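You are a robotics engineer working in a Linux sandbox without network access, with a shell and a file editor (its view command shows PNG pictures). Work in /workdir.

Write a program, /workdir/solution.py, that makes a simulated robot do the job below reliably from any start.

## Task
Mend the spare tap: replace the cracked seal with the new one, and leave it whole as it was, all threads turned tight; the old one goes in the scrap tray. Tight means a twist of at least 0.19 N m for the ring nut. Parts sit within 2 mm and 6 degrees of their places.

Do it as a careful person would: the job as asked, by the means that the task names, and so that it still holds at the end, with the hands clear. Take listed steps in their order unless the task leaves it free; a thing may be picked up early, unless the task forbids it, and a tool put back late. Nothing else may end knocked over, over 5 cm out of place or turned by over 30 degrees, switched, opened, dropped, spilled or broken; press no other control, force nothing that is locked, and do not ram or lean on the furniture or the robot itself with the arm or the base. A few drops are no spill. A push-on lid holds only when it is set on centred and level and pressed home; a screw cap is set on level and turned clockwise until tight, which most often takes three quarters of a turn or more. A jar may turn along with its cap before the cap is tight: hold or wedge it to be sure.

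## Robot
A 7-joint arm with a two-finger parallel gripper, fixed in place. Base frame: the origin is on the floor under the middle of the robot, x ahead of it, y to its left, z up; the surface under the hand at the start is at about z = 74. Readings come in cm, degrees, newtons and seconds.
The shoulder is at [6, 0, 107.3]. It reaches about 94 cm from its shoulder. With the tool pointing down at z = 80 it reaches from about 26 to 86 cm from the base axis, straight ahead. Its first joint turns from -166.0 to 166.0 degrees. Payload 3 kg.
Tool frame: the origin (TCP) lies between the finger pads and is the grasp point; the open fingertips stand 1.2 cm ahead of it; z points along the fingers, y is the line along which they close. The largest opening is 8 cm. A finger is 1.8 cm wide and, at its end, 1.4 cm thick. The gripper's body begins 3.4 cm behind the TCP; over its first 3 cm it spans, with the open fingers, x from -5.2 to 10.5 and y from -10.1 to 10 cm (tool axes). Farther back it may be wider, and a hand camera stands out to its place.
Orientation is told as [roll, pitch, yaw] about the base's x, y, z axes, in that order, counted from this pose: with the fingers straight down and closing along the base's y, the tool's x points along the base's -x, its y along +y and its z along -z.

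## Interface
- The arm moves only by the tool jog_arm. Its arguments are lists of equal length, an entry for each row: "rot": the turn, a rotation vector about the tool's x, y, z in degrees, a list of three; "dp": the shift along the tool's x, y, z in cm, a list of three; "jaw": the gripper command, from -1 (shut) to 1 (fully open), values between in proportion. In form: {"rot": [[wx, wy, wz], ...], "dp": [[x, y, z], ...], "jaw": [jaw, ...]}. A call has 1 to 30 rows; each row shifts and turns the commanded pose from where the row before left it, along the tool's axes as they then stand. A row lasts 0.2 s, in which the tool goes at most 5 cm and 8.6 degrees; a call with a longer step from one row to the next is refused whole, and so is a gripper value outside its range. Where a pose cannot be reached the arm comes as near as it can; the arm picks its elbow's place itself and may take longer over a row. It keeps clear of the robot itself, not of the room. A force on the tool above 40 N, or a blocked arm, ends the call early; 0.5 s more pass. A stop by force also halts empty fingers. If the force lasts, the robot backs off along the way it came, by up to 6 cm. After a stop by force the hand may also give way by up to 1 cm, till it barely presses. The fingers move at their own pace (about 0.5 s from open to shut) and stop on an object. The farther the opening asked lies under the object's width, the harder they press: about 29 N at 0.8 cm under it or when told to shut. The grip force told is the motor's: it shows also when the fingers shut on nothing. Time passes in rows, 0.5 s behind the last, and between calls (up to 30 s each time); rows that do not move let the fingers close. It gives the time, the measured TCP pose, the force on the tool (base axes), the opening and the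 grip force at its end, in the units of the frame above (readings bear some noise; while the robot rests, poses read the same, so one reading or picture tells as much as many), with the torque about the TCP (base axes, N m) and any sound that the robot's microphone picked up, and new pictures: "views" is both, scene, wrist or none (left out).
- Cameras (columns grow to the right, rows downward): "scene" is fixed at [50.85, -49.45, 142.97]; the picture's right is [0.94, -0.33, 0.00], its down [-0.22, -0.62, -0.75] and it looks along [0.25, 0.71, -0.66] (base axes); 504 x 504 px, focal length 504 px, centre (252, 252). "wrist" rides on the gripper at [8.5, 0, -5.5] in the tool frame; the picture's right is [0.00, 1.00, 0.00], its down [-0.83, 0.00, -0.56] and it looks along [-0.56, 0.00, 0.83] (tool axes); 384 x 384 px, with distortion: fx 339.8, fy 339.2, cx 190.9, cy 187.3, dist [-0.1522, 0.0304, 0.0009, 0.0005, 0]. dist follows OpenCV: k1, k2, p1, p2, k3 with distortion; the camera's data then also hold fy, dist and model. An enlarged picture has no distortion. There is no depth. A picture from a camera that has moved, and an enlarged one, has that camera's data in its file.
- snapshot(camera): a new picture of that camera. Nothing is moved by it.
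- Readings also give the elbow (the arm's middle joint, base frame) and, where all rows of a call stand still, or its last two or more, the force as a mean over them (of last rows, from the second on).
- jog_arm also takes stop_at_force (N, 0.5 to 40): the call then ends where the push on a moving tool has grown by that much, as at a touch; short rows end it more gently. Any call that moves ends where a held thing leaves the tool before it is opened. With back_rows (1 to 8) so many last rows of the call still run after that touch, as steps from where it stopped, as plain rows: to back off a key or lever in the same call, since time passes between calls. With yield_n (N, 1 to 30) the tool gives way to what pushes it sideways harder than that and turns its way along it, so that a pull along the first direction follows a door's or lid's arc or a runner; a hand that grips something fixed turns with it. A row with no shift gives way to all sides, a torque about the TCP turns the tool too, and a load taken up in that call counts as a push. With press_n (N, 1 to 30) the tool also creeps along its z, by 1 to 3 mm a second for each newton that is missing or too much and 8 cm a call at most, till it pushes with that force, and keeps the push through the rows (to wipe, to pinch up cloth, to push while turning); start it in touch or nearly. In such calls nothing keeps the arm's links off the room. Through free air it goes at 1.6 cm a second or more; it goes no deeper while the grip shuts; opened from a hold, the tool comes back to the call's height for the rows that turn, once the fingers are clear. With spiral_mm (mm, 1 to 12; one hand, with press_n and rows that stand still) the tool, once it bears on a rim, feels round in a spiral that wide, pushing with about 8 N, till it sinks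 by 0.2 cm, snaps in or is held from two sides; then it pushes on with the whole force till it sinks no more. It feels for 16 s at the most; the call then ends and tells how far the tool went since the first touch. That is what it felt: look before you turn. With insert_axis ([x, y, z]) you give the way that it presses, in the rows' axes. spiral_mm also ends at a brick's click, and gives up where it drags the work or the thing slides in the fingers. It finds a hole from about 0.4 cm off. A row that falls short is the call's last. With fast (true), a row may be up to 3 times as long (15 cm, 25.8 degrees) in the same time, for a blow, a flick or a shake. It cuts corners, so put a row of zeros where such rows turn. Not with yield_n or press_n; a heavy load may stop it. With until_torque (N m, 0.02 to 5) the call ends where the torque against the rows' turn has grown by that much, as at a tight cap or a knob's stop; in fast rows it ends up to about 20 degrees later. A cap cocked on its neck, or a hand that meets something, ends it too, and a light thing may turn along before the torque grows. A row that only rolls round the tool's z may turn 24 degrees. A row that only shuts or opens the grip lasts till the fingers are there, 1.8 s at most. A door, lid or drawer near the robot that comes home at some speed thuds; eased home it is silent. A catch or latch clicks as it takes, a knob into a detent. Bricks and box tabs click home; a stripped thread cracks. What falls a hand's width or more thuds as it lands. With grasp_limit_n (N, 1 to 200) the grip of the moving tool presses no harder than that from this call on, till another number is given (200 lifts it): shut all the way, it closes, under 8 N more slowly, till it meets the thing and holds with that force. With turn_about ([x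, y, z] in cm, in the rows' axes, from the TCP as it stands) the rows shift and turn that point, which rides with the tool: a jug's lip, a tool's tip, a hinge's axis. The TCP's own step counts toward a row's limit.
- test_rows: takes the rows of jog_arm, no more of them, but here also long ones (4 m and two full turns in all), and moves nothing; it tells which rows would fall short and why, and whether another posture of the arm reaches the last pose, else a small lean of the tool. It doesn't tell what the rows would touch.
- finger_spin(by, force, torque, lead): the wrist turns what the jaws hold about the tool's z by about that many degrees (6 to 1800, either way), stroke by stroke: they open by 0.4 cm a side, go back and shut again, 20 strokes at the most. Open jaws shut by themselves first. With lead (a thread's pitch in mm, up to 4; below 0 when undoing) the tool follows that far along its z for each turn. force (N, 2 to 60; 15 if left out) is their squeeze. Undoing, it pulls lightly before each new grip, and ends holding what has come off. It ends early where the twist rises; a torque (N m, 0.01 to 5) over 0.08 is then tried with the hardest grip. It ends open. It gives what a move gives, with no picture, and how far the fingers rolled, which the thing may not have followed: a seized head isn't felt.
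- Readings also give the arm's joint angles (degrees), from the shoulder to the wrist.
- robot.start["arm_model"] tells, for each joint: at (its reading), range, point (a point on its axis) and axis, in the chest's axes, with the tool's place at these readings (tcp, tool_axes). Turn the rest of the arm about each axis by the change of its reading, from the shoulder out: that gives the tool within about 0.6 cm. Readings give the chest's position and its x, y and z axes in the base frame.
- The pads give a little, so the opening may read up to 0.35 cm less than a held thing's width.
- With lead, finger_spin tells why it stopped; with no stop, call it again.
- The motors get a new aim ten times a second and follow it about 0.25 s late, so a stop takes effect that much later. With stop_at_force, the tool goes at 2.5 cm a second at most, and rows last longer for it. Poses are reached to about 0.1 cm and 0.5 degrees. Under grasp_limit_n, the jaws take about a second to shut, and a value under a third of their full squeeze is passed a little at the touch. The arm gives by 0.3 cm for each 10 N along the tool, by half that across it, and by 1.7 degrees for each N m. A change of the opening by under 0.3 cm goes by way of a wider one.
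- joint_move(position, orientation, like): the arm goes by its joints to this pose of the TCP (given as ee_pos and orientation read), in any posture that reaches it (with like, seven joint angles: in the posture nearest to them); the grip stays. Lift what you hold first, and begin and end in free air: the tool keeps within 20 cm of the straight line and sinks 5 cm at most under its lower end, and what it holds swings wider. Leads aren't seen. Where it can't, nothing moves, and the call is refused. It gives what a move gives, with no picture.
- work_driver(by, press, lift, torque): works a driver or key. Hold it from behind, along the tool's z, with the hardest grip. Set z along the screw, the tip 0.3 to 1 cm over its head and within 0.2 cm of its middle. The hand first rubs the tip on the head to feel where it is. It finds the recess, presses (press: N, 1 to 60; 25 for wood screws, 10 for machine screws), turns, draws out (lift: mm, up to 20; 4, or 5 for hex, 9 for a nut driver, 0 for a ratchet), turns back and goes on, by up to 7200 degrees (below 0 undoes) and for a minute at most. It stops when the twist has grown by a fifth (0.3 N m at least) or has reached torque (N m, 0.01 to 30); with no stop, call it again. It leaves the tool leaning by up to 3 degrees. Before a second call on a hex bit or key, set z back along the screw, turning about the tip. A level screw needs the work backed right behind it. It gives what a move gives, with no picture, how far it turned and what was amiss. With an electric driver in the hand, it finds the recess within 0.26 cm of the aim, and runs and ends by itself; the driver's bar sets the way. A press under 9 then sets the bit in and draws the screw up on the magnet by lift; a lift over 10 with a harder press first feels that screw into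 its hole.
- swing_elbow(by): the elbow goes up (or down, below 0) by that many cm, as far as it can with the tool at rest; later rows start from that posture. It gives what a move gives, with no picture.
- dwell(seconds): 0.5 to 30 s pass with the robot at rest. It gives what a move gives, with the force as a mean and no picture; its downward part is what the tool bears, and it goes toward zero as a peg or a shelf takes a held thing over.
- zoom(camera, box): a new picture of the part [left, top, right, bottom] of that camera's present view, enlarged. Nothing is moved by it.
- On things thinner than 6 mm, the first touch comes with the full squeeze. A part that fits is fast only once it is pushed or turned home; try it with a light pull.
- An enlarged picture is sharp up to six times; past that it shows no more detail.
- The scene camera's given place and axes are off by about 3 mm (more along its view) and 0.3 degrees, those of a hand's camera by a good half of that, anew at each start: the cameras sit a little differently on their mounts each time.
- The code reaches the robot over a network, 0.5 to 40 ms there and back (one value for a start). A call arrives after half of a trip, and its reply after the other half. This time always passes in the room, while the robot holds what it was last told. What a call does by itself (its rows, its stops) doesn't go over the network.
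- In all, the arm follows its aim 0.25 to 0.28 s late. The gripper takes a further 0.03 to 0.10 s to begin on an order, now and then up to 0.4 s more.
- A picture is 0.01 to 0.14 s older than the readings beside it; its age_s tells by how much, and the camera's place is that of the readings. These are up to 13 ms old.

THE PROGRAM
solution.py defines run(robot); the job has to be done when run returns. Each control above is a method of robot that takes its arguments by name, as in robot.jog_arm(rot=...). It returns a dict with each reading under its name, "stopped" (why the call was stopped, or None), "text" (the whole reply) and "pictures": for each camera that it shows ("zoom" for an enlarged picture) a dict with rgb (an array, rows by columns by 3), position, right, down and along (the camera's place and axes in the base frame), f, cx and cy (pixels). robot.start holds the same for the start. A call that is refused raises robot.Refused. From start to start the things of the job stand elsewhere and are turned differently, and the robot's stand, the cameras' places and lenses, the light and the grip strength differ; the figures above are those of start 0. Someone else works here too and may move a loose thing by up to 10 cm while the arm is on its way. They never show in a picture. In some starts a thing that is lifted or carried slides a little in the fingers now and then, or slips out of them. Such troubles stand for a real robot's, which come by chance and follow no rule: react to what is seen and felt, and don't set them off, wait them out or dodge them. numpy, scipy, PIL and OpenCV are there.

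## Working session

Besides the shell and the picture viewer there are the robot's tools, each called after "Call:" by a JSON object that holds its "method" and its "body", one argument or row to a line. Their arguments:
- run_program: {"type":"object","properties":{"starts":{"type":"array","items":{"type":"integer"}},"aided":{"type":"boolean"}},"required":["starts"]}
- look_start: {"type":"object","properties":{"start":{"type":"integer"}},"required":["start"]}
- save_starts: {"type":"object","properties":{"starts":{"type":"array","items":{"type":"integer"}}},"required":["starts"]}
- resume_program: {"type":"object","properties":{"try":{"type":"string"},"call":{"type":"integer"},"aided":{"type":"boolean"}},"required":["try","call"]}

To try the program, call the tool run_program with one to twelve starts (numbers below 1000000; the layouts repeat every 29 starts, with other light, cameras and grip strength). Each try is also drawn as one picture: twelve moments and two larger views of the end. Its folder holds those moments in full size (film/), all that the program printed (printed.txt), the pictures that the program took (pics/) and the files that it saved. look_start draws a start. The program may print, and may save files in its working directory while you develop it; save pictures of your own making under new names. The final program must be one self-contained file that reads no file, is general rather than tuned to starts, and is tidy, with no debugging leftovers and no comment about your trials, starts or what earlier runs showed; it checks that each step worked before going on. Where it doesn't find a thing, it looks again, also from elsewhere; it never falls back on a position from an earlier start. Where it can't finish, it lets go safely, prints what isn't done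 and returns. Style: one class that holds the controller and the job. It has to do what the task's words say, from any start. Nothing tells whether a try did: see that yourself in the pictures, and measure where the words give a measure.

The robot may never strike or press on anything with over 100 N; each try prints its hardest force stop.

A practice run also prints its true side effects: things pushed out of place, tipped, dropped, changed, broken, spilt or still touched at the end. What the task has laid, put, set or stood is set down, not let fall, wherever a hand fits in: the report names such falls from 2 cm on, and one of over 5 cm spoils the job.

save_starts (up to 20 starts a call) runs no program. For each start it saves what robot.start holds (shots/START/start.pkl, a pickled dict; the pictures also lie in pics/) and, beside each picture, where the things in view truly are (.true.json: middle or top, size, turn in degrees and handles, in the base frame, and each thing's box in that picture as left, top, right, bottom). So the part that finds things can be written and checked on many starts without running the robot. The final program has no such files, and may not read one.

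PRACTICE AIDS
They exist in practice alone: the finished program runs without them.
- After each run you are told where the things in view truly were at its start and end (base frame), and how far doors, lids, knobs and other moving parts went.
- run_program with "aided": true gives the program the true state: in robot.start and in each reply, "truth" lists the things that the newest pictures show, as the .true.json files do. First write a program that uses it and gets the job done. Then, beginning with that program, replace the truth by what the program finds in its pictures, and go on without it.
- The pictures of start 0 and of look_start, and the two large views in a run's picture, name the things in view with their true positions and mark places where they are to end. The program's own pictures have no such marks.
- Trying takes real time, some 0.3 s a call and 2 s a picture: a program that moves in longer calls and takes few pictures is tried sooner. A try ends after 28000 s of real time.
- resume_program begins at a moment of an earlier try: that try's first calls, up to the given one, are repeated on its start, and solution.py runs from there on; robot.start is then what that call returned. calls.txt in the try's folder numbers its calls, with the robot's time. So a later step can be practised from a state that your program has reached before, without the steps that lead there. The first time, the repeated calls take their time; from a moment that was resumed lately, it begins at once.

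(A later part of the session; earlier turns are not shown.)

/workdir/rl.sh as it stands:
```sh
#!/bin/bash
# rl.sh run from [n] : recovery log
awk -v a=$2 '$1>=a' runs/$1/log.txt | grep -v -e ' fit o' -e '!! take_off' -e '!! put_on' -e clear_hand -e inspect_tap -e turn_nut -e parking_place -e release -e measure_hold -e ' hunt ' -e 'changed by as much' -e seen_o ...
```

```bash
cd /workdir && sed -n 520,940p src/e_class.py
```

```text
            self.look_from(centre, 48, swing)
            views = [self.photo()]
            self.survey += views
        self.poses['new seal'] = pose
        self.map_room(self.survey)
        self.kept_free = [self.shaft_grip(), self.tray_grip(), self.table_grip('new seal')]

    def spot_new_seal(self, view):
        """The rough pose of the blue ring on the table, in a wide view; or None."""
        table = table_mask(view)
        for pose in search_outline([view], RING[::3], (self.poses['body'][0], LEVEL), LEVEL, (46, 46, 0, 0, 0, 0), (0.46,) * 6, 6):
            pose = search_outline([view], RING, pose, LEVEL, (0.5, 0.5, 0, 0, 0, 0), (0.1,) * 6)[0]
            lying = sample(table, project(view, pose[0] + circle(5, 0)[:, 0])).mean() > 0.3
            if lying and right_colour('new seal', view, face_of('new seal', pose)) > 0.35:
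                return pose

    def track_plate(self, view):
        """Follows the tap if it has been pushed or turned. Returns whether its plate was seen."""
        old = self.poses['body']
        for reach, step, least in ((0.6, 0.15, 0.4), (12, 0.4, 0.55)):
            pose = search_outline([view], PLATE, old, LEVEL, (reach, reach, 0, 0, 0, 4 + 2 * reach), (step, step, 0, 0, 0, 2))[0]
            pose, share = fit_outline([view], unhidden(PLATE, view, pose, pose[0]), pose, LEVEL, (0.3, 0.3, 0, 0, 0, 2))
            if share > least:
                self.shift_tap((pose[0] if np.linalg.norm(pose[0] - old[0]) > 0.5 else old[0], pose[1]))
                return True
        return False

    def shift_tap(self, pose):
        origin, axes = self.poses['body']
        spin = turn('z', azimuth_of(pose[1][:, 0]) - azimuth_of(axes[:, 0]))
        for name in [name for name in self.poses if self.on_tap(name)]:
            self.poses[name] = pose[0] + self.poses[name][0] - origin, spin @ self.poses[name][1]

    def inspect_tap(self, azimuth=None):
        """Hovers over the tap, measures where it stands and returns a close picture of it."""
        for attempt in range(3):
            origin = self.poses['body'][0]
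            R = hand(self.bearing(origin) + 45 - 50 * attempt if azimuth is None or attempt else azimuth)
            self.travel(origin + 23 * UP, R)
            if not self.track_plate(self.photo()):
                self.look_from(origin, 42, 30 * attempt)
                self.track_plate(self.photo())
            elif np.linalg.norm(self.poses['body'][0] - origin) < 2:
                body = self.poses['body']
                view = self.close_up(body[0] + (DOTS_TOP if self.on_tap('lever') else 12.5) * UP, 4.5)
                if not self.on_tap('lever'):
                    pose = search_outline([view], CORE, body, LEVEL, (0.6, 0.6, 0, 0, 0, 0), (0.05,) * 6)[0]
                    pose, share = fit_outline([view], STEM, pose, LEVEL, (0.2, 0.2, 0, 0, 0, 0))
                    if share > 0.6:
                        self.shift_tap(pose)
                return view
        raise RuntimeError('the tap is not to be seen')

    @staticmethod
    def lever_from_dots(view, origin, reach):
        """The pose of the lever, if its dots are seen, standing within reach of origin at its height."""
        dots = find_dots(view, origin + LEVER_TOP * UP, reach)
        if dots is not None:
            return at_height(dots.mean(axis=0), origin[2]), turn('z', azimuth_of(dots[1] - dots[0]) - 90)

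    def recognise(self, name, view, pose, reach=1.5):
        """The pose of an upright part within reach of pose, at its height; or None."""
        if name == 'lever':
            found = self.lever_from_dots(view, pose[0], reach + 1)
            found = found and search_outline([view], LEVER, found, LEVEL, (0, 0, 0, 0, 0, 8), (0.03, 0, 0, 0, 0, 0.4))[0]
            return found and fit_outline([view], LEVER, found, LEVEL, (0.1, 0.1, 0, 0, 0, 1))[0]
        edges = PARTS[name]['edges']
        found = search_outline([view], edges, pose, LEVEL, (reach, reach, 0, 0, 0, 0), (0.1,) * 6)[0]
        found, share = fit_outline([view], edges, found, LEVEL, (0.1, 0.1, 0, 0, 0, 0))
        if share > 0.65 and right_colour(name, view, face_of(name, found)) > 0.55:
            return found

    def recognise_on_tap(self, name, view):
        """The pose of a part if it is the topmost on the tap, in or over its seat; or None."""
        tap, (origin, axes) = self.poses['body'][0], self.seat(name)
        if name == 'lever':
            found = self.recognise(name, view, (origin, axes), 0.5)
            return found and (found[0] - LEVER_TOP * np.radians(LEVER_SAG) * found[1][:, 0], found[1] @ turn('y', LEVER_SAG))
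        edges = unhidden(PARTS[name]['edges'], view, (origin, axes), tap)
        rise = 0.9 if name in ('nut', 'cover') else 0.2
        found = search_outline([view], edges, (origin + 2 / 3 * rise * UP, axes), LEVEL, (0, 0, rise, 0, 0, 0), (0.1,) * 6)[0]
        found, share = fit_outline([view], edges, found, LEVEL, (0.05, 0.05, 0.1, 0, 0, 0))
        face = placed(unhidden(circle(*PARTS[name]['face']), view, found, tap)[:, 0], found)
        if share > (0.3 if 'seal' in name else 0.52) and right_colour(name, view, face) > 0.75:
            return found

    def new_things(self, view):
        """Places in a wide view where the table was bare and is so no more, with no known thing in the way."""
        covered, skin = np.uint8(~table_mask(view, 0.0015)), hand_points(self.width)[:16]
        known = [box for name, pose in self.poses.items() if name not in self.lost for box in corners_of(name, pose, 0.8)]
        for corners in known + [placed(skin[side * skin[:, 1] > 0], (self.p, self.R)) for side in (-1, 1)]:
            cv2.fillConvexPoly(covered, cv2.convexHull(project(view, corners).astype(np.int32)), 0)
        fresh = (to_map(view, covered, self.table + 1) > 0.5) & (distance_from(~self.bare) > 1)
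        count, labels = cv2.connectedComponents(cv2.morphologyEx(np.uint8(fresh), cv2.MORPH_OPEN, np.ones((3, 3))))
        blobs = [GRID[np.argwhere(labels == label)] for label in range(1, count)]
        return [at_height(cv2.minAreaRect(np.float32(blob))[0], self.table) for blob in blobs if 6 < len(blob) * CELL ** 2 < 200]

    def examine(self, name, spot, reach, least):
        """Whether a lost part is seen lying, in any attitude, within reach of a spot."""
        views = []
        for swing in (self.side, self.side + 80):
            self.look_from(spot, 28, swing)
            views.append(self.close_up(spot + UP, size_of(name) / 2 + reach))
        pose = best_match(name, views, [(spot, turn('xy', rest)) for rest in RESTS.get(name, [(0, 0)])], (reach, 0), least)
        if pose:
            self.poses[name] = pose
            self.lost.discard(name)
        return bool(pose)

    def hunt(self, name):
        """Looks for a part that is not where it was: round that place, on the tap's plate and in the tray, then farther off."""
        self.lose(name)
        last, tap, tray = (at_height(self.poses[thing][0], self.table) for thing in (name, 'body', 'tray'))
        around, tried = [tap + 25 * heading(self.bearing(tap) + aside) for aside in (180, 120, 240, 60, 300)], []
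        for centre in [last] + [place for place in around if self.strange[cells(place)] < 15]:
            self.look_from(centre, 48, 20)
            self.litter = sorted(self.new_things(self.photo()), key=lambda spot: np.linalg.norm(spot - last))
            for spot in self.litter[:3]:
                if np.linalg.norm(spot[:2]) < 92 and all(np.linalg.norm(spot - other) > 3 for other in tried):
                    tried.append(spot)
                    if self.examine(name, spot, 4, 0.35):
                        self.litter = [other for other in self.litter if other is not spot]
                        return
            if centre is last and any(self.examine(name, spot, 6, 0.42) for spot in (tray + 0.4 * UP, tap + PLATE_TOP * UP)):
                return
        self.side = {0: -35, -35: 25, 25: 0}[self.side]
        raise RuntimeError(f'the {name} is not to be seen')

    def aim_pipe(self, view, reach):
        """Measures which way the spout points, within reach degrees of what was thought."""
        pose = search_outline([view], PIPE, self.poses['spout'], LEVEL, (0, 0, 0, 0, 0, reach), (0.1, 0, 0, 0, 0, 1))[0]
        self.poses['spout'] = fit_outline([view], PIPE, pose, LEVEL, (0, 0, 0, 0, 0, 1))[0]

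    def confirm(self, name):
        """Whether a loose part is seen near where it should be; its pose is then brought up to date."""
        view = self.close_up(self.poses[name][0] + BOXES[name][0][3] * UP, 5)
        found = self.recognise(name, view, self.poses[name])
        if found:
            self.poses[name] = found
            if name == 'spout':
                self.aim_pipe(view, 25)
        return bool(found)

    def seen_on_tap(self, name):
        """Whether a part is the topmost on the tap; its pose is then brought up to date."""
        origin, axes = self.poses['body']
        first = azimuth_of(axes[:, 0]) + 180 if name == 'lever' else self.bearing(origin) + 45
        views = []
        for azimuth in (first, self.bearing(origin) - 20, self.bearing(origin) + 110):
            view = self.inspect_tap(azimuth)
            if 'seal' in name:
                view = self.close_up(self.seat(name)[0] + UP, 4.5)
            found = self.recognise_on_tap(name, view)
            if found:
                self.poses[name] = found
                if name == 'spout':
                    self.dressed = True
                    self.aim_pipe(self.photo(), 180)
                return True
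            views.append(self.photo())
        return self.caught_on_tap(name, views[1:])

    def caught_on_tap(self, name, views):
        """Whether a part hangs on the tap at any height, maybe askew."""
        low, (origin, axes) = PARTS[name]['seat'], self.poses['body']
        half = (PARTS[name]['entry'] + 0.6 - low) / 2
        found = best_match(name, views, [(origin + (low + half) * UP, axes)], (0 if size_of(name) > 6 else 0.9, half), 0.35)
        if found and np.linalg.norm((found[0] - origin)[:2]) < 1.5:
            self.poses[name] = found
            self.dressed &= name != 'spout'
            return True
        return False

    def locate(self, name):
        """Makes sure where a part is that was last known on the tap, or is lost."""
        if name not in self.lost and not self.on_tap(name):
            return
        near = np.linalg.norm((self.poses[name][0] - self.poses['body'][0])[:2]) < 8
        if not (near and self.seen_on_tap(name)):
            self.hunt(name)
        self.lost.discard(name)

    # ---- handling

    def come_down(self, name, p, R, without):
        """Brings the fingers straight down round a part."""
        gap = 1.5 if self.clearance(p, R, self.width, without) > 1.5 else 18
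        self.move(p + min(self.p[2] - p[2], gap + BOXES[name][0][3]) * UP, R)
        self.settle(at_height(p, self.p[2]), R, 0.15)
        if self.feel(p, R, 8) and self.p[2] > p[2] + 0.2:
            raise RuntimeError(f'the hand met something on its way down to the {name}')
        self.settle(p, R, 0.06)

    def grasp(self, name, p, R, without):
        self.open(8 if self.on_tap(name) and 'seal' in name else self.opening(name))
        self.come_down(name, p, R, without)
        self.squeeze(PARTS[name]['squeeze'])
        self.take_hold(name)

    def check_width(self, name, width):
        self.grip = self.width
        if abs(self.width - width) > 0.35:
            raise RuntimeError(f'the fingers shut to {self.width:.1f} cm instead of on the {name}')

    def take_hold(self, name):
        self.check_width(name, PARTS[name]['width'])
        origin, axes = self.poses[name]
        if name not in ('lever', 'spout', 'cover'):
            axes = turn('z', azimuth_of(self.R[:, 1]) - 90)
        self.held, self.in_hand = name, (self.R.T @ (origin - self.p) * (1, 0, 1), self.R.T @ axes)

    def measure_hold(self):
        """Sees how the held part sits in the fingers."""
        name, pose = self.held, self.held_pose()
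        edges = PARTS[name].get('held', PARTS[name]['edges'])
        view = self.photo() if name in ('lever', 'spout') else self.close_up(pose[0] + UP, 3.6)
        frame = turn('z', azimuth_of(self.R[:, 1]) - 90)
        spread, least = (0.1, 0.05, 0.3, 0.5, 2, name == 'lever'), 0.35
        if name != 'lever':
            found = search_outline([view], edges, pose, frame, (0.8, 0, 1.0, 0, 15, 0), (0.1, 0.1, 0.1, 0, 3, 0))[0]
        elif abs(search_outline([view], DOTS, pose, frame, (0, 0.08, 1, 0, 0, 0), (0.04,) * 6)[0][0][2] - pose[0][2]) < 0.18:
            found, spread, least = pose, (0.005, 0.05, 0.005, 0.3, 0.1, 1), 0.15
        else:
            origin, axes = search_outline([view], DOTS, pose, frame, (1, 0.08, 1, 0, 0, 0), (0.04,) * 6)[0]
            top, axes = search_outline([view], shifted(LEVER, -LEVER_TOP * UP), (origin + LEVER_TOP * axes[:, 2], axes), frame,
                                       (0, 0, 0, 0, 20, 6), (0.03, 0, 0, 0, 0.5, 0.5))[0]
            found = top - LEVER_TOP * axes[:, 2], axes
        found, share = fit_outline([view], edges, found, frame, spread)
        if share < least:
            raise RuntimeError(f'the {name} is not seen as it should sit in the fingers')
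        self.in_hand = self.R.T @ (found[0] - self.p), self.R.T @ found[1]

    def pick_up(self, name):
        """Takes a loose part from wherever it lies now, after setting it right if need be."""
        hunted = False
        for _ in range(10):
            if name in self.lost:
                self.hunt(name)
                hunted = True
            elif lean_of(self.poses[name][1]) > 135:
                self.turn_over(name)
            elif lean_of(self.poses[name][1]) > 45:
                self.topple(name)
            elif name == 'spout' and not self.dressed:
                self.dress_spout()
            else:
                self.reach_for(name, hunted)
            if self.held:
                return
        raise RuntimeError(f'the {name} could not be picked up')

    def approach(self, name, p, R, opening):
        """Hovers over a grip on a loose part and returns True; but if the hand has no room there or
        cannot reach it, the part is moved aside instead."""
        if self.clearance(p, R, opening, (name,)) < 0 or self.strain_at(p, R) == np.inf:
            self.move_aside(name)
            return False
        self.open(opening)
        self.travel(p + (8 if self.clearance(p + 8 * UP, R) > 1.5 else 18) * UP, R)
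        return True

    def reach_for(self, name, hunted):
        """Looks at an upright part from over its grip and takes it if it is there. One just found
        by a hunt may lie too askew to be known from that one view."""
        p, R = self.table_grip(name)
        before = self.poses[name][0]
        if not self.approach(name, p, R, self.opening(name)):
            return
        if not self.confirm(name) and not hunted:
            self.lose(name)
        elif np.linalg.norm(self.poses[name][0] - before) < 1:
            p, R = self.table_grip(name) if name in ('lever', 'spout') else (p + self.poses[name][0] - before, R)
            self.grasp(name, p, R, (name,))

    def held_height(self):
        return self.held_pose()[0][2] - self.table

    def slide_to(self, height, force, step):
        """Moves the held part up or down the tap, giving way sideways. Returns whether nothing stopped it."""
        for _ in range(5):
            if not self.feel(self.p + (height - self.held_height()) * UP, self.R, force, step):
                return True
            if not self.give_way():
                break
        return False

    def lift_off(self):
        """Draws the held part straight up until it is clear of the stem."""
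        if self.held_height() < STEM_TOP + 0.5 and not any(self.slide_to(STEM_TOP + 1, 9, 0.5) for _ in range(3)):
            raise RuntimeError(f'the {self.held} sticks on the tap')

    def release(self, opening):
        """Opens the fingers and draws the hand up."""
        name, self.poses[self.held] = self.held, self.held_pose()
        self.open(opening)
        self.move(self.p + 8 * UP, self.R, 2.2, rest=1)
        return name

    def park(self):
        """Sets the held part down on a free place of the table."""
        for _ in range(3):
            spot, axes = self.parking_place()
            p, R = self.tool_for((spot, axes))
            self.travel(p + 6 * UP, R)
            doubt = 2 if self.held == 'spout' and not self.dressed else 0.8
            if doubt < 1:
                self.measure_hold()
            p, R = self.tool_for((spot, axes))
            if not self.feel(p + doubt * UP, R, 5) and self.feel(p - doubt * UP, R, 4, 0.15):
                break
            self.strange = fill_hull(self.strange, spot + circle(6, 0)[:, 0], 11)
        else:
            raise RuntimeError(f'no free place was found for the {self.held}')
        name = self.release(self.opening(self.held))
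        self.poses[name] = at_height(self.poses[name][0], self.table), turn('z', azimuth_of(axes[:, 0]))
        if doubt > 1 or not self.confirm(name):
            self.hunt(name)

    def lower_onto_tap(self, axes, depth):
        """Threads the held part over the shaft until its underside is depth over the table, or
        rests on something that near to it. Where it catches, it is tried a little to the side."""
        part = PARTS[self.held]

        def tool_at(height, aside=(0, 0)):
            return self.tool_for((self.poses['body'][0] + axes @ (*aside, height), axes))

        self.travel(*tool_at(STEM_TOP + 2))
        self.measure_hold()
        self.settle(*tool_at(STEM_TOP + 0.8), 0.1)
        if part['entry'] < STEM_TOP and self.feel(*tool_at(part['entry'] + 0.6), 6, 0.4):
            raise RuntimeError(f'the {self.held} met the top of the tap')
        for aside in NUDGES:
            self.settle(*tool_at(part['entry'] + 0.4, aside))
            if self.slide_to(max(depth, part['entry'] - 2), 6, 0.2) and depth < part['entry'] - 2:
                self.give_way()
                self.slide_to(depth, 7, 0.4)
            if self.held_height() < depth + 0.3:
                return
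            self.slide_to(part['entry'] + 0.6, 9, 0.5)
            self.measure_hold()
        self.dressed &= self.held != 'spout'
        raise RuntimeError(f'the {self.held} does not go down on the tap')

    def press_home(self, force, doubt=0.25):
        """Sets the held part, which is just over its seat, firmly down on it."""
        seat = PARTS[self.held]['seat']
        for _ in range(3):
            if self.slide_to(seat - 0.6 - doubt, force, 0.12):
                raise RuntimeError(f'no seat is felt under the {self.held}')
            if self.held_height() < seat + doubt:
                return
        raise RuntimeError(f'the {self.held} stands proud of its seat')

    # ---- setting fallen parts right

    def seize(self, name, p, R):
        """Takes a part in whatever attitude it lies. It counts as lost until it is seen again."""
        self.come_down(name, p, R, (name,))
        self.lose(name)
        self.squeeze(25)
        if self.width < 0.4:
            raise RuntimeError(f'the fingers shut on nothing instead of on the {name}')
        origin, axes = self.poses[name]
        self.held, self.grip, self.in_hand = name, self.width, (self.R.T @ (origin - self.p), self.R.T @ axes)

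    def lay_out(self, poses, path):
        """Carries the held part to an open place, takes the tool along a path there and lets go. The
        path, and the poses that the part goes through, are told from that place and may be turned."""
        name, plan = self.held, np.concatenate([placed(footprint(self.held), pose) for pose in poses])
        spins = [turn('z', swing) for swing in range(-180, 180, 30)]
        option, spot = self.roomy_place([(angle_between(spin, LEVEL) / 120, plan @ spin.T,
                                          [(spin @ p, spin @ R) for p, R in (path[0], path[-1])]) for spin in spins], True)
        (p, R), *onward = [(spot + spins[option] @ p, spins[option] @ R) for p, R in path]
        self.travel(p + 3 * UP, R)
        self.feel(p, R, 3, 0.2)
        self.squeeze(3)
        for p, R in onward:
            self.move(p, R, 1.0, spin=4)
        self.poses[name] = at_height(spot, self.table), LEVEL
        self.open(min(8.0, self.width + 2))
        self.move(self.p - 4 * self.R[:, 2], self.R, 1.0)

    def move_aside(self, name):
        """Moves a part out of a cramped or remote place, by any grip that there is room for."""
        (origin, axes), grips = self.poses[name], []
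        outline = placed(SHAPES[name][:, 0], (origin, axes))
        for point, opening, skew in HOLDS.get(name, [((0, 0, 0.7), 6.7, 90)]):
            centre, choices = placed(point, (origin, axes)), []
            for swing, tilt, lift in product(np.arange(0, 360, 22.5), (0, 22, 44), (0, 0.9)):
                R = side_hand(azimuth_of(axes[:, 0]) + swing, tilt)
                p = at_height(centre, max(centre[2] + lift, self.table + 0.2 + hand_depth(R, opening)))
                if abs(wrap(2 * swing)) <= 2 * skew and not (tilt and inside_hand((outline - p) @ R)):
                    choices.append((tilt / 30 + lift, p, R))
            grips.append((*self.roomiest(choices, opening, (name,)), opening))
        grips = [grip for grip in grips if self.strain_at(*grip[:2]) < np.inf]
        if not grips:
            raise RuntimeError(f'the {name} lies out of reach')
        p, R, opening = max(grips, key=lambda grip: min(self.clearance(*grip, (name,)), 0.7) - grip[1][2, 2])
        room = self.clearance(p, R, opening, (name,))
        if room < 0.5 and self.clearance(p, R, opening, (name, 'spout')) > room and self.swivel_from(name):
            return
        if room < -MAP_MARGIN:
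            raise RuntimeError(f'the {name} lies where the hand cannot get at it')
        self.open(opening)
        self.travel(p + 18 * UP, R)
        self.seize(name, p, R)
        pose = rolling(name, (np.zeros(3), axes), UP, 0)[0]
        p, R = self.tool_for(pose)
        self.lay_out([pose], [(at_height(p, max(p[2] - 0.8, hand_depth(R, opening))), R)])

    def angle_on_tap(self, vector):
        return wrap(azimuth_of(vector) - azimuth_of(self.poses['body'][1][:, 0]))

    def pipe_path(self, start, goal):
        """The least strain, and the tool poses, with which the hand straddles the far end of the pipe and
        swings it from one angle from the tap's front to another."""
        origin, axes = self.poses['body']
        azimuths = azimuth_of(axes[:, 0]) + np.linspace(start, goal, 2 + int(abs(goal - start) / 12))
        paths = [[(origin + 11.2 * heading(azimuth) + 10.5 * UP, attitude(azimuth + 180, 30)) for azimuth in azimuths]
                 for attitude in (hand, side_hand)]
        return min(((self.strain_along(path), path) for path in paths), key=lambda found: found[0])
```

```bash
cd /workdir && sed -n 940,1310p src/e_class.py
```

```text
        return min(((self.strain_along(path), path) for path in paths), key=lambda found: found[0])

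    def swivel(self, goal):
        """Swings the spout on the tap to an angle from its front, with the pipe loosely between the fingers."""
        tap, origin = self.poses['body'][0], self.poses['spout'][0]
        for _ in range(5):
            self.look_from(placed((7, 0, 4), self.poses['spout']), 28)
            self.aim_pipe(self.photo(), 60)
            start = self.angle_on_tap(self.poses['spout'][1][:, 0])
            if abs(goal - start) < (10 if goal else 2.5):
                return
            (p, R), *onward = self.pipe_path(start, goal + np.sign(goal - start))[1]
            self.open(self.opening('spout'))
            self.travel(at_height(p, self.table + 22), R)
            self.come_down('spout', p, R, ('body',))
            self.open(PARTS['spout']['width'] + 0.4)
            for p, R in onward:
                if self.feel(p, R, 5) or np.linalg.norm(self.p - p) > 0.4:
                    break
            self.poses['spout'] = origin, turn('z', azimuth_of(self.p - tap))
            self.open(self.opening('spout'))
        raise RuntimeError('the spout does not swivel')

    def swivel_from(self, name):
        """Swings the spout away from over a fallen part. Returns whether it could."""
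        if name == 'spout' or not self.on_tap('spout'):
            return False
        now = self.angle_on_tap(self.poses['spout'][1][:, 0])
        part = self.angle_on_tap(self.poses[name][0] - self.poses['body'][0])
        for goal in sorted(part + np.array([-90, 90, -65, 65]), key=lambda goal: abs(goal) - 2 * abs(goal - part)):
            if abs(goal) < 120 and abs(goal - part) > abs(now - part) + 20:
                strain, path = self.pipe_path(now, goal)
                if strain < 1 and all(self.clearance(p, R, without=('body',)) > 0 for p, R in path):
                    self.swivelled = True
                    self.swivel(goal)
                    return True
        return False

    def turn_over(self, name):
        """Rights a part that lies upside down: as far as it can by the hand's own lean, and the rest
        by tipping it over its edge on the table while it pivots between the pads."""
        (origin, axes), (height, pivot, back, ahead) = self.poses[name], TURNING[name]
        bearings = [azimuth_of(axes[:, 0])] if name == 'lever' else self.bearing(origin) + np.arange(-120, 121, 30)
        choices = []
        for R in (hand(bearing, back) for bearing in bearings):
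            p = origin + height * axes[:, 2] - R @ pivot
            choices.append((0, p - R[:, 2] * max(0, self.table + 0.2 + hand_depth(R, 8) - p[2]), R))
        p, R = self.roomiest(choices, self.opening(name), (name,))
        if not self.approach(name, p, R, self.opening(name)):
            return
        self.seize(name, p, R)
        axis, pivot = R[:, 1], placed(height * UP, self.in_hand) * (1, 0, 1)
        poses = rolling(name, (np.zeros(3), turn_about(axis, back + ahead) @ axes), axis, 150 - back - ahead)
        path = []
        for pose, lean in zip(poses, np.linspace(ahead, 45, len(poses))):
            R = turn_about(axis, back + lean) @ self.R
            p = placed(height * UP, pose) - R @ pivot
            path.append((at_height(p, max(p[2] - 0.15, hand_depth(R, self.width) + 0.2)), R))
        self.lay_out([poses[0], poses[-1]], path)

    def topple(self, name):
        """Tips a part that lies on its side onto its base, by pressing lightly on its top and dragging that along."""
        (origin, axes), (_, _, radius, length) = self.poses[name], BOXES[name][0]
        forth = heading(azimuth_of(-axes[:, 2]))
        top = origin + (0.9 - 0.42 * length) * forth + (radius + 1.2) * UP
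        p, R = self.roomiest([(0, top, hand(azimuth_of(side * forth))) for side in (-1, 1)], 0, (name,))
        sweep = placed(footprint(name), (origin + radius * forth, turn_about(np.cross(UP, forth), 90) @ axes))
        if self.heights((name,))[cells(sweep)].any() or self.clearance(p + 2 * radius * forth, R, 0, (name,)) < 0:
            self.move_aside(name)
        elif self.approach(name, p, R, 0):
            self.lose(name)
            if self.feel(p - UP, R, 2, 0.3):
                self.line(self.p + 1.8 * radius * forth, R, 0.16, eased=False, press_n=3)
            self.move(self.p + 6 * UP, R, 2.2)

    def dress_spout(self):
        """Sees to it that the glide ring lies squarely on the spout, which stands on the table. The fingers
        shut round its top from several sides: that centres the ring, and tells by its width whether it is there."""
        origin, axes = self.poses['spout']
        p, azimuth = origin + 5.1 * UP, azimuth_of(axes[:, 0])
        azimuth += 180 * (abs(wrap(azimuth - self.bearing(origin) - 45)) > 90)
        turns, widths = [hand(azimuth + swing) for swing in (45, -45, 0, 45, -45)], []
        if min(self.clearance(p, R, without=('spout',)) for R in turns[:3]) < 0 or lean_of(axes) > 3 or origin[2] > self.table + 0.3:
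            self.move_aside('spout')
            return
        self.open()
        self.travel(p + 8 * UP, turns[0])
        self.come_down('spout', p, turns[0], ('spout',))
        for R in turns:
            self.move(p, R)
            self.squeeze(15)
            widths.append(self.width)
            self.open()
        self.move(p + 8 * UP, self.R, 2.2)
        self.dressed = np.median(widths) > PARTS['glide ring']['width'] - 0.1
        if not self.dressed:
            self.fetch_glide_ring()

    def fetch_glide_ring(self):
        """Finds the glide ring, which has come off the spout, and lays it on again."""
        top = self.poses['spout'][0] + 5 * UP
        self.poses['glide ring'] = self.poses['spout']
        self.lose('glide ring')
        self.pick_up('glide ring')
        pose = top, turn('z', self.bearing(top) + 45)
        p, R = self.tool_for(pose)
        self.travel(p + 3 * UP, R)
        self.measure_hold()
        p, R = self.tool_for(pose)
        self.settle(p + UP, R)
        if not self.feel(p - 0.6 * UP, R, 3, 0.15):
            raise RuntimeError('the spout is not felt under the glide ring')
        self.lose(self.release(7))

    # ---- the nut

    def twist(self, angle, lead, step=24, **options):
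        """Lets the fingers move, then rolls the tool, clockwise from above if angle is positive."""
        count = max(1, int(np.ceil(abs(angle) / step)))
        parts = np.r_[0, np.full(count, angle / count)]
        return self.jog(np.outer(parts, UP), np.outer(parts * lead / 360, UP), **options)

    def roll_of_hand(self):
        """The hand's turn from the arm's bearing, counted through the wrist's own range."""
        return wrap(azimuth_of(self.R[:, 1]) - 90 - self.bearing(self.p) - sum(STROKE) / 2) + sum(STROKE) / 2

    def reach_back(self, roll):
        """Opens the fingers and rolls them round the nut to a new turn."""
        self.jaw = 0.5
        self.twist(self.roll_of_hand() - roll, 0)
        nut = self.poses['nut'][0]
        self.move(at_height(nut, max(nut[2], self.seat('nut')[0][2]) + PARTS['nut']['grasp'][2]), hand(self.bearing(nut) + roll))

    def turn_nut(self, angle, force, lead=PITCH, **options):
        """Grips and turns the nut and keeps count of its height. Returns whether it went all the way."""
        before, self.jaw = self.roll_of_hand(), -1.0
        done = self.twist(angle, lead, grasp_limit_n=force, **options)
        self.check_width('nut', PARTS['nut']['width'])
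        origin, axes = self.poses['nut']
        self.poses['nut'] = origin + (self.roll_of_hand() - before) / 360 * PITCH * UP, axes
        return done

    def nut_is_free(self):
        """Gives the nut a light pull."""
        p, R = self.p, self.R
        self.squeeze(25)
        self.give_way()
        if self.feel(self.p + 0.7 * UP, R, 6, 0.1):
            self.move(p, R)
            return False
        self.poses['nut'] = self.poses['nut'][0] + self.p - p, self.poses['nut'][1]
        return True

    def unscrew_nut(self):
        self.held = None
        for stroke in range(16):
            self.reach_back(STROKE[0])
            if not self.turn_nut(STROKE[0] - STROKE[1], 200 if stroke < 2 else 15):
                raise RuntimeError(f"the hand was stopped while undoing the nut ({self.reply['stopped']})")
            if self.poses['nut'][0][2] > self.seat('nut')[0][2] + 0.98 and self.nut_is_free():
                self.take_hold('nut')
                return
        raise RuntimeError('the nut does not come off its thread')

    def screw_on_nut(self):
        """Runs the nut down its thread and turns it tight."""
        for stroke in range(16):
            if not self.turn_nut(self.roll_of_hand() - STROKE[0], 15, until_torque=0.12) and self.tighten_nut():
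                return
            self.reach_back(STROKE[1])
        raise RuntimeError('the nut does not come tight')

    def tighten_nut(self):
        """Turns on with the hardest grip. Returns whether the nut bore well over the twist asked for."""
        self.reach_back(STROKE[1] - 60)
        self.squeeze(200)
        slack, borne = self.reply['torque'][2], 0
        for _ in range(14):
            self.turn_nut(6, 200, lead=0, step=3)
            twist = self.reply['torque'][2] - slack
            borne += twist > 1.25 * TIGHT
            if twist > 2.2 * TIGHT or borne >= 5:
                return True
        return False

    # ---- the steps of the job

    def fetch(self, name):
        """Takes a part in hand: off the tap, where it is the topmost, or from wherever else it is."""
        if not self.on_tap(name):
            return self.pick_up(name)
        origin, axes = self.poses[name]
        if 'seal' in name:
            if self.seated(name):
                self.poses[name] = self.seat(name)
            p, R = self.shaft_grip()
            p = p + self.poses[name][0] - self.seat(name)[0]
            self.open()
            self.travel(p + 16 * UP, R)
        elif name == 'spout':
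            p, R = self.table_grip(name)
            self.travel(p + 13 * UP, R)
        elif name == 'lever':
            p, R = placed(PARTS[name]['grasp'], (origin, axes)), hand(azimuth_of(axes[:, 0]) + 180)
            self.travel(at_height(p, self.p[2]), R)
        else:
            p, R = origin + PARTS[name]['grasp'], hand(azimuth_of(self.R[:, 1]) - 90)
        self.grasp(name, p, R, ('body',))
        if name == 'nut':
            self.unscrew_nut()
        self.lift_off()

    def take_off(self, name):
        """Takes the topmost part off the tap and lays it on the table."""
        self.locate(name)
        self.fetch(name)
        self.park()

    def scrap_old_seal(self):
        name = 'old seal'
        self.locate(name)
        if self.in_tray(name):
            return
        self.fetch(name)
        for _ in range(3):
            p, R = self.tray_grip()
            self.travel(p + 17 * UP, R)
            if self.follow_tray() < 1.5:
                break
        self.measure_hold()
        R = self.R
        p = self.poses['tray'][0] + 2.4 * UP - R @ (self.in_hand[0] + self.in_hand[1][:, 2] / 2)
        self.move(p + 5 * UP, R)
        if self.feel(p + 0.6 * UP, R, 5) or not self.feel(p - 1.8 * UP, R, 2.5, 0.15):
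            raise RuntimeError('the floor of the tray was not felt where it should be')
        self.release(6.3)
        self.poses[name] = at_height(self.poses[name][0], self.table + 0.4), LEVEL
        if not self.confirm(name):
            self.hunt(name)
        if not self.in_tray(name):
            raise RuntimeError('the old seal does not lie in the tray')

    def in_tray(self, name):
        origin, axes = self.poses['tray']
        return np.all(abs((self.poses[name][0] - origin) @ axes) < (4.5, 3.5, 1.5))

    def follow_tray(self):
        """Finds the tray from where the hand is, or else from higher up. Returns how far it has moved."""
        old = self.poses['tray']
        for distance in (0, 45, 55):
            if distance:
                self.rise(self.table + distance - 12)
            view = self.photo()
            for reach, spin in ((1.6, 12), (12, 45)):
                pose = search_outline([view], TRAY[::2], old, LEVEL, (reach, reach, 0, 0, 0, spin), (0.4, 0.4, 0, 0, 0, 4))[0]
                pose, share = fit_outline([view], TRAY, pose, LEVEL, (0.3, 0.3, 0, 0, 0, 2))
                r, g, b = sample(log_colour(view, 1), project(view, rectangle(10, 8, 1, 10)[:, 0] @ pose[1].T + pose[0])).T
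                if share > 0.35 and np.mean(r - g > 0.5) > 0.55:
                    self.poses['tray'] = pose
                    return np.linalg.norm(pose[0] - old[0])
        raise RuntimeError('the scrap tray is not to be seen')

    def fit_new_seal(self):
        """The seal can be picked off the table only with a steep hand and seated only with a level
        one, so the hand swings round it, lightly held, once the shaft keeps it upright."""
        name = 'new seal'
        self.locate(name)
        if self.on_tap(name) and not self.seated(name):
            self.take_off(name)
        if not self.on_tap(name):
            self.inspect_tap()
            self.pick_up(name)
            level = self.shaft_grip()[1]
            azimuth = azimuth_of(level[:, 2])
            self.lower_onto_tap(turn('z', azimuth + 180), 9.6)
            centre = self.held_pose()[0] + UP / 2
            pivot = self.R.T @ (centre - self.p)
            self.squeeze(4)
            for tilt in (55, 66, 78, 70):
                R = side_hand(azimuth, tilt)
                self.move(centre - R @ pivot, R, spin=4)
            self.squeeze(8)
            self.in_hand = pivot - R.T @ UP / 2, R.T @ turn('z', azimuth + 180)
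            self.give_way()
            self.slide_to(PARTS[name]['seat'] + 1, 6, 0.3)
            self.press_home(3, 0.9)
            self.release(8)
        self.check_seated(name)

    def put_on(self, name):
        """Takes a part from the table and sets it in its seat; one left on the tap by a failed attempt comes off first."""
        self.locate(name)
        if self.on_tap(name) and (name == 'nut' or not self.seated(name)):
            self.take_off(name)
        if not self.on_tap(name):
            self.pick_up(name)
            (origin, axes), turned = self.poses['body'], turn('z', azimuth_of(self.held_pose()[1][:, 0]))
            if name == 'nut':
                self.lower_onto_tap(turn('z', self.bearing(origin) + 135), 12.3)
                self.poses[name], self.held = self.held_pose(), None
                self.screw_on_nut()
                self.take_hold(name)
            else:
                if name == 'cover' and angle_between(turned, axes) > 65:
                    axes = turned       # it is round, and not worth a long swing of the wrist
                self.lower_onto_tap(axes, PARTS[name]['seat'] + 0.3)
                self.press_home(7)
            self.release(self.opening(name))
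        self.check_seated(name)

    def seated(self, name):
        (origin, axes), (place, square) = self.poses[name], self.seat(name)
        if name in ('lever', 'spout') and abs(wrap(azimuth_of(axes[:, 0]) - azimuth_of(square[:, 0]))) > 5:
            return False
        return abs(origin[2] - place[2]) < 0.45 and (name != 'spout' or self.dressed)

    def check_seated(self, name):
        if not self.seen_on_tap(name):
            raise RuntimeError(f'the {name} is not seen on the tap')
        if not self.seated(name):
            raise RuntimeError(f'the {name} does not sit as it should')

    def clear_hand(self):
        """Lays down whatever is held and lifts the open hand out of the work."""
        try:
            if self.held and self.held not in self.lost:
                if np.linalg.norm((self.held_pose()[0] - self.poses['body'][0])[:2]) < 2:
                    self.lift_off()
                self.park()
        except RuntimeError as trouble:
            print(f'While emptying the hand: {trouble}')
        if self.held:
            self.lose(self.held)
            self.poses[self.held], self.held = self.held_pose(), None
            self.feel(at_height(self.p, self.table + hand_depth(self.R, 8) + 0.2), self.R, 4, 0.3)
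        self.open(min(8.0, self.width + 2.5))
        with suppress(RuntimeError):
            self.rise(self.table + 24)

    def steps(self):
        steps = [('find the tap', self.find_tap), ('look the table over', self.plan_room)]
        steps += [(f'take off the {name}', partial(self.take_off, name)) for name in ('lever', 'cover', 'nut', 'spout')]
        steps += [('put the old seal in the tray', self.scrap_old_seal), ('fit the new seal', self.fit_new_seal)]
        return steps + [(f'put back the {name}', partial(self.put_on, name)) for name in ('spout', 'nut', 'cover', 'lever')]

    def work(self):
        steps = self.steps()
        for index, (words, step) in enumerate(steps):
            for attempt in range(ATTEMPTS):
                try:
                    if attempt and index > 1:
                        self.inspect_tap()
                    step()
                    if self.swivelled:
                        self.swivel(0)
                        self.swivelled = False
                    break
                except (RuntimeError, ValueError, self.robot.Refused) as trouble:
                    print(f'Trying to {words}: {trouble}')
                    self.clear_hand()
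            else:
                print('Not done: ' + '; '.join(words for words, _ in steps[index:]))
                return
        self.clear_hand()
        print('The tap is whole again with its new seal, and the old seal lies in the tray.')


def run(robot):
    TapMender(robot).work()
```

```bash
cd /workdir && ./rl.sh 051_start1010 1024 50; cat tmp/under.py
```

```text
1024.1 swivel 0 now -1.6 TRUE [62.7, 28.4, 82.7] yaw -175.0 tilt 0 [79.4, 85.9] q [27, 23, 1, 91, 0, 81, 0] 
1026.8 new_things v87 [[60.2, 34.5, 74.0], [98.9, 47.3, 74.0]] 
1033.2 match cover [88, 89] 0.38/0 0.34/180 0.26/90 0.38/2 0.35/175 0.42/114 o078
1033.2 examine cover [60.25 34.5 74. ] True [63.32 35.27 74. ] az 0.0 lean 0 TRUE [63.4, 35.2, 74.7] yaw 4.0 tilt 0 [74.0, 75.4] 
1057.1 !! seize RuntimeError('the hand met something on its way down to the cover')
1057.1 !! move_aside RuntimeError('the hand met something on its way down to the cover')
1081.5 !! seize RuntimeError('the hand met something on its way down to the cover')
1081.5 !! move_aside RuntimeError('the hand met something on its way down to the cover')
1107.4 !! seize RuntimeError('the hand met something on its way down to the cover')
1107.4 !! move_aside RuntimeError('the hand met something on its way down to the cover')
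1133.0 !! seize RuntimeError('the hand met something on its way down to the cover')
1133.0 !! move_aside RuntimeError('the hand met something on its way down to the cover')
1157.5 !! seize RuntimeError('the hand met something on its way down to the cover')
1157.5 !! move_aside RuntimeError('the hand met something on its way down to the cover')
_done = set()
def _under(s, name, tag):
    if (name, tag) in _done: return False
    _done.add((name, tag))
    rng = np.random.default_rng(int(s.robot.start['pictures']['scene']['rgb'].sum()) + len(_done))
    ang, r = rng.uniform(-22, 22), rng.uniform(9.5, 14)
    o, a = s.poses['body']; sp = o + r * heading(azimuth_of(a[:, 0]) + ang)
    free = distance_from(s.heights(('spout', name)) > 0)
    if free[cells(sp)] < 3: L('SKIP', name); return False
    old = s.poses[name]; s.poses[name] = sp, LEVEL
    ok = s.swivel_from(name); s.poses[name] = old
    if not ok: L('NOSWIVEL', name, ang); return False
    s.pick_up(name)
    best = []
    for k in range(24):
        ax = turn('z', 15 * k + 0.1)
        if free[cells(placed(footprint(name), (sp, ax)))].min() > 0.2:
            p, R = s.tool_for((sp, ax)); c = s.clearance(p, R, s.width + 1)
            if s.posture(p, R)[0] < 1: best.append((min(c, 1) + rng.uniform(0, .1), k, p, R))
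    c, _, p, R = max(best); L('UNDER', name, tag, 'ang %.0f r %.1f c %.1f' % (ang, r, c))
    if c < 0: s.park()
    else:
        s.travel(p + 18 * UP, R); s.move(p + UP, R); s.feel(p - UP, R, 3, 0.15); s.release(s.width + 1); s.rise(s.table + 23)
    s.swivel(0); s.swivelled = False; s.lose(name); s.poses[name] = at_height(sp, s.table), LEVEL
    return True
_to, _po = Dev.take_off, Dev.put_on
def _take(s, name):
    _to(s, name)
    if name == 'nut' and _under(s, name, 'A'): _to(s, name)
def _put(s, name):
    if name in ('cover', 'lever'): _under(s, name, 'B')
    _po(s, name)
Dev.take_off, Dev.put_on = _take, _put
```

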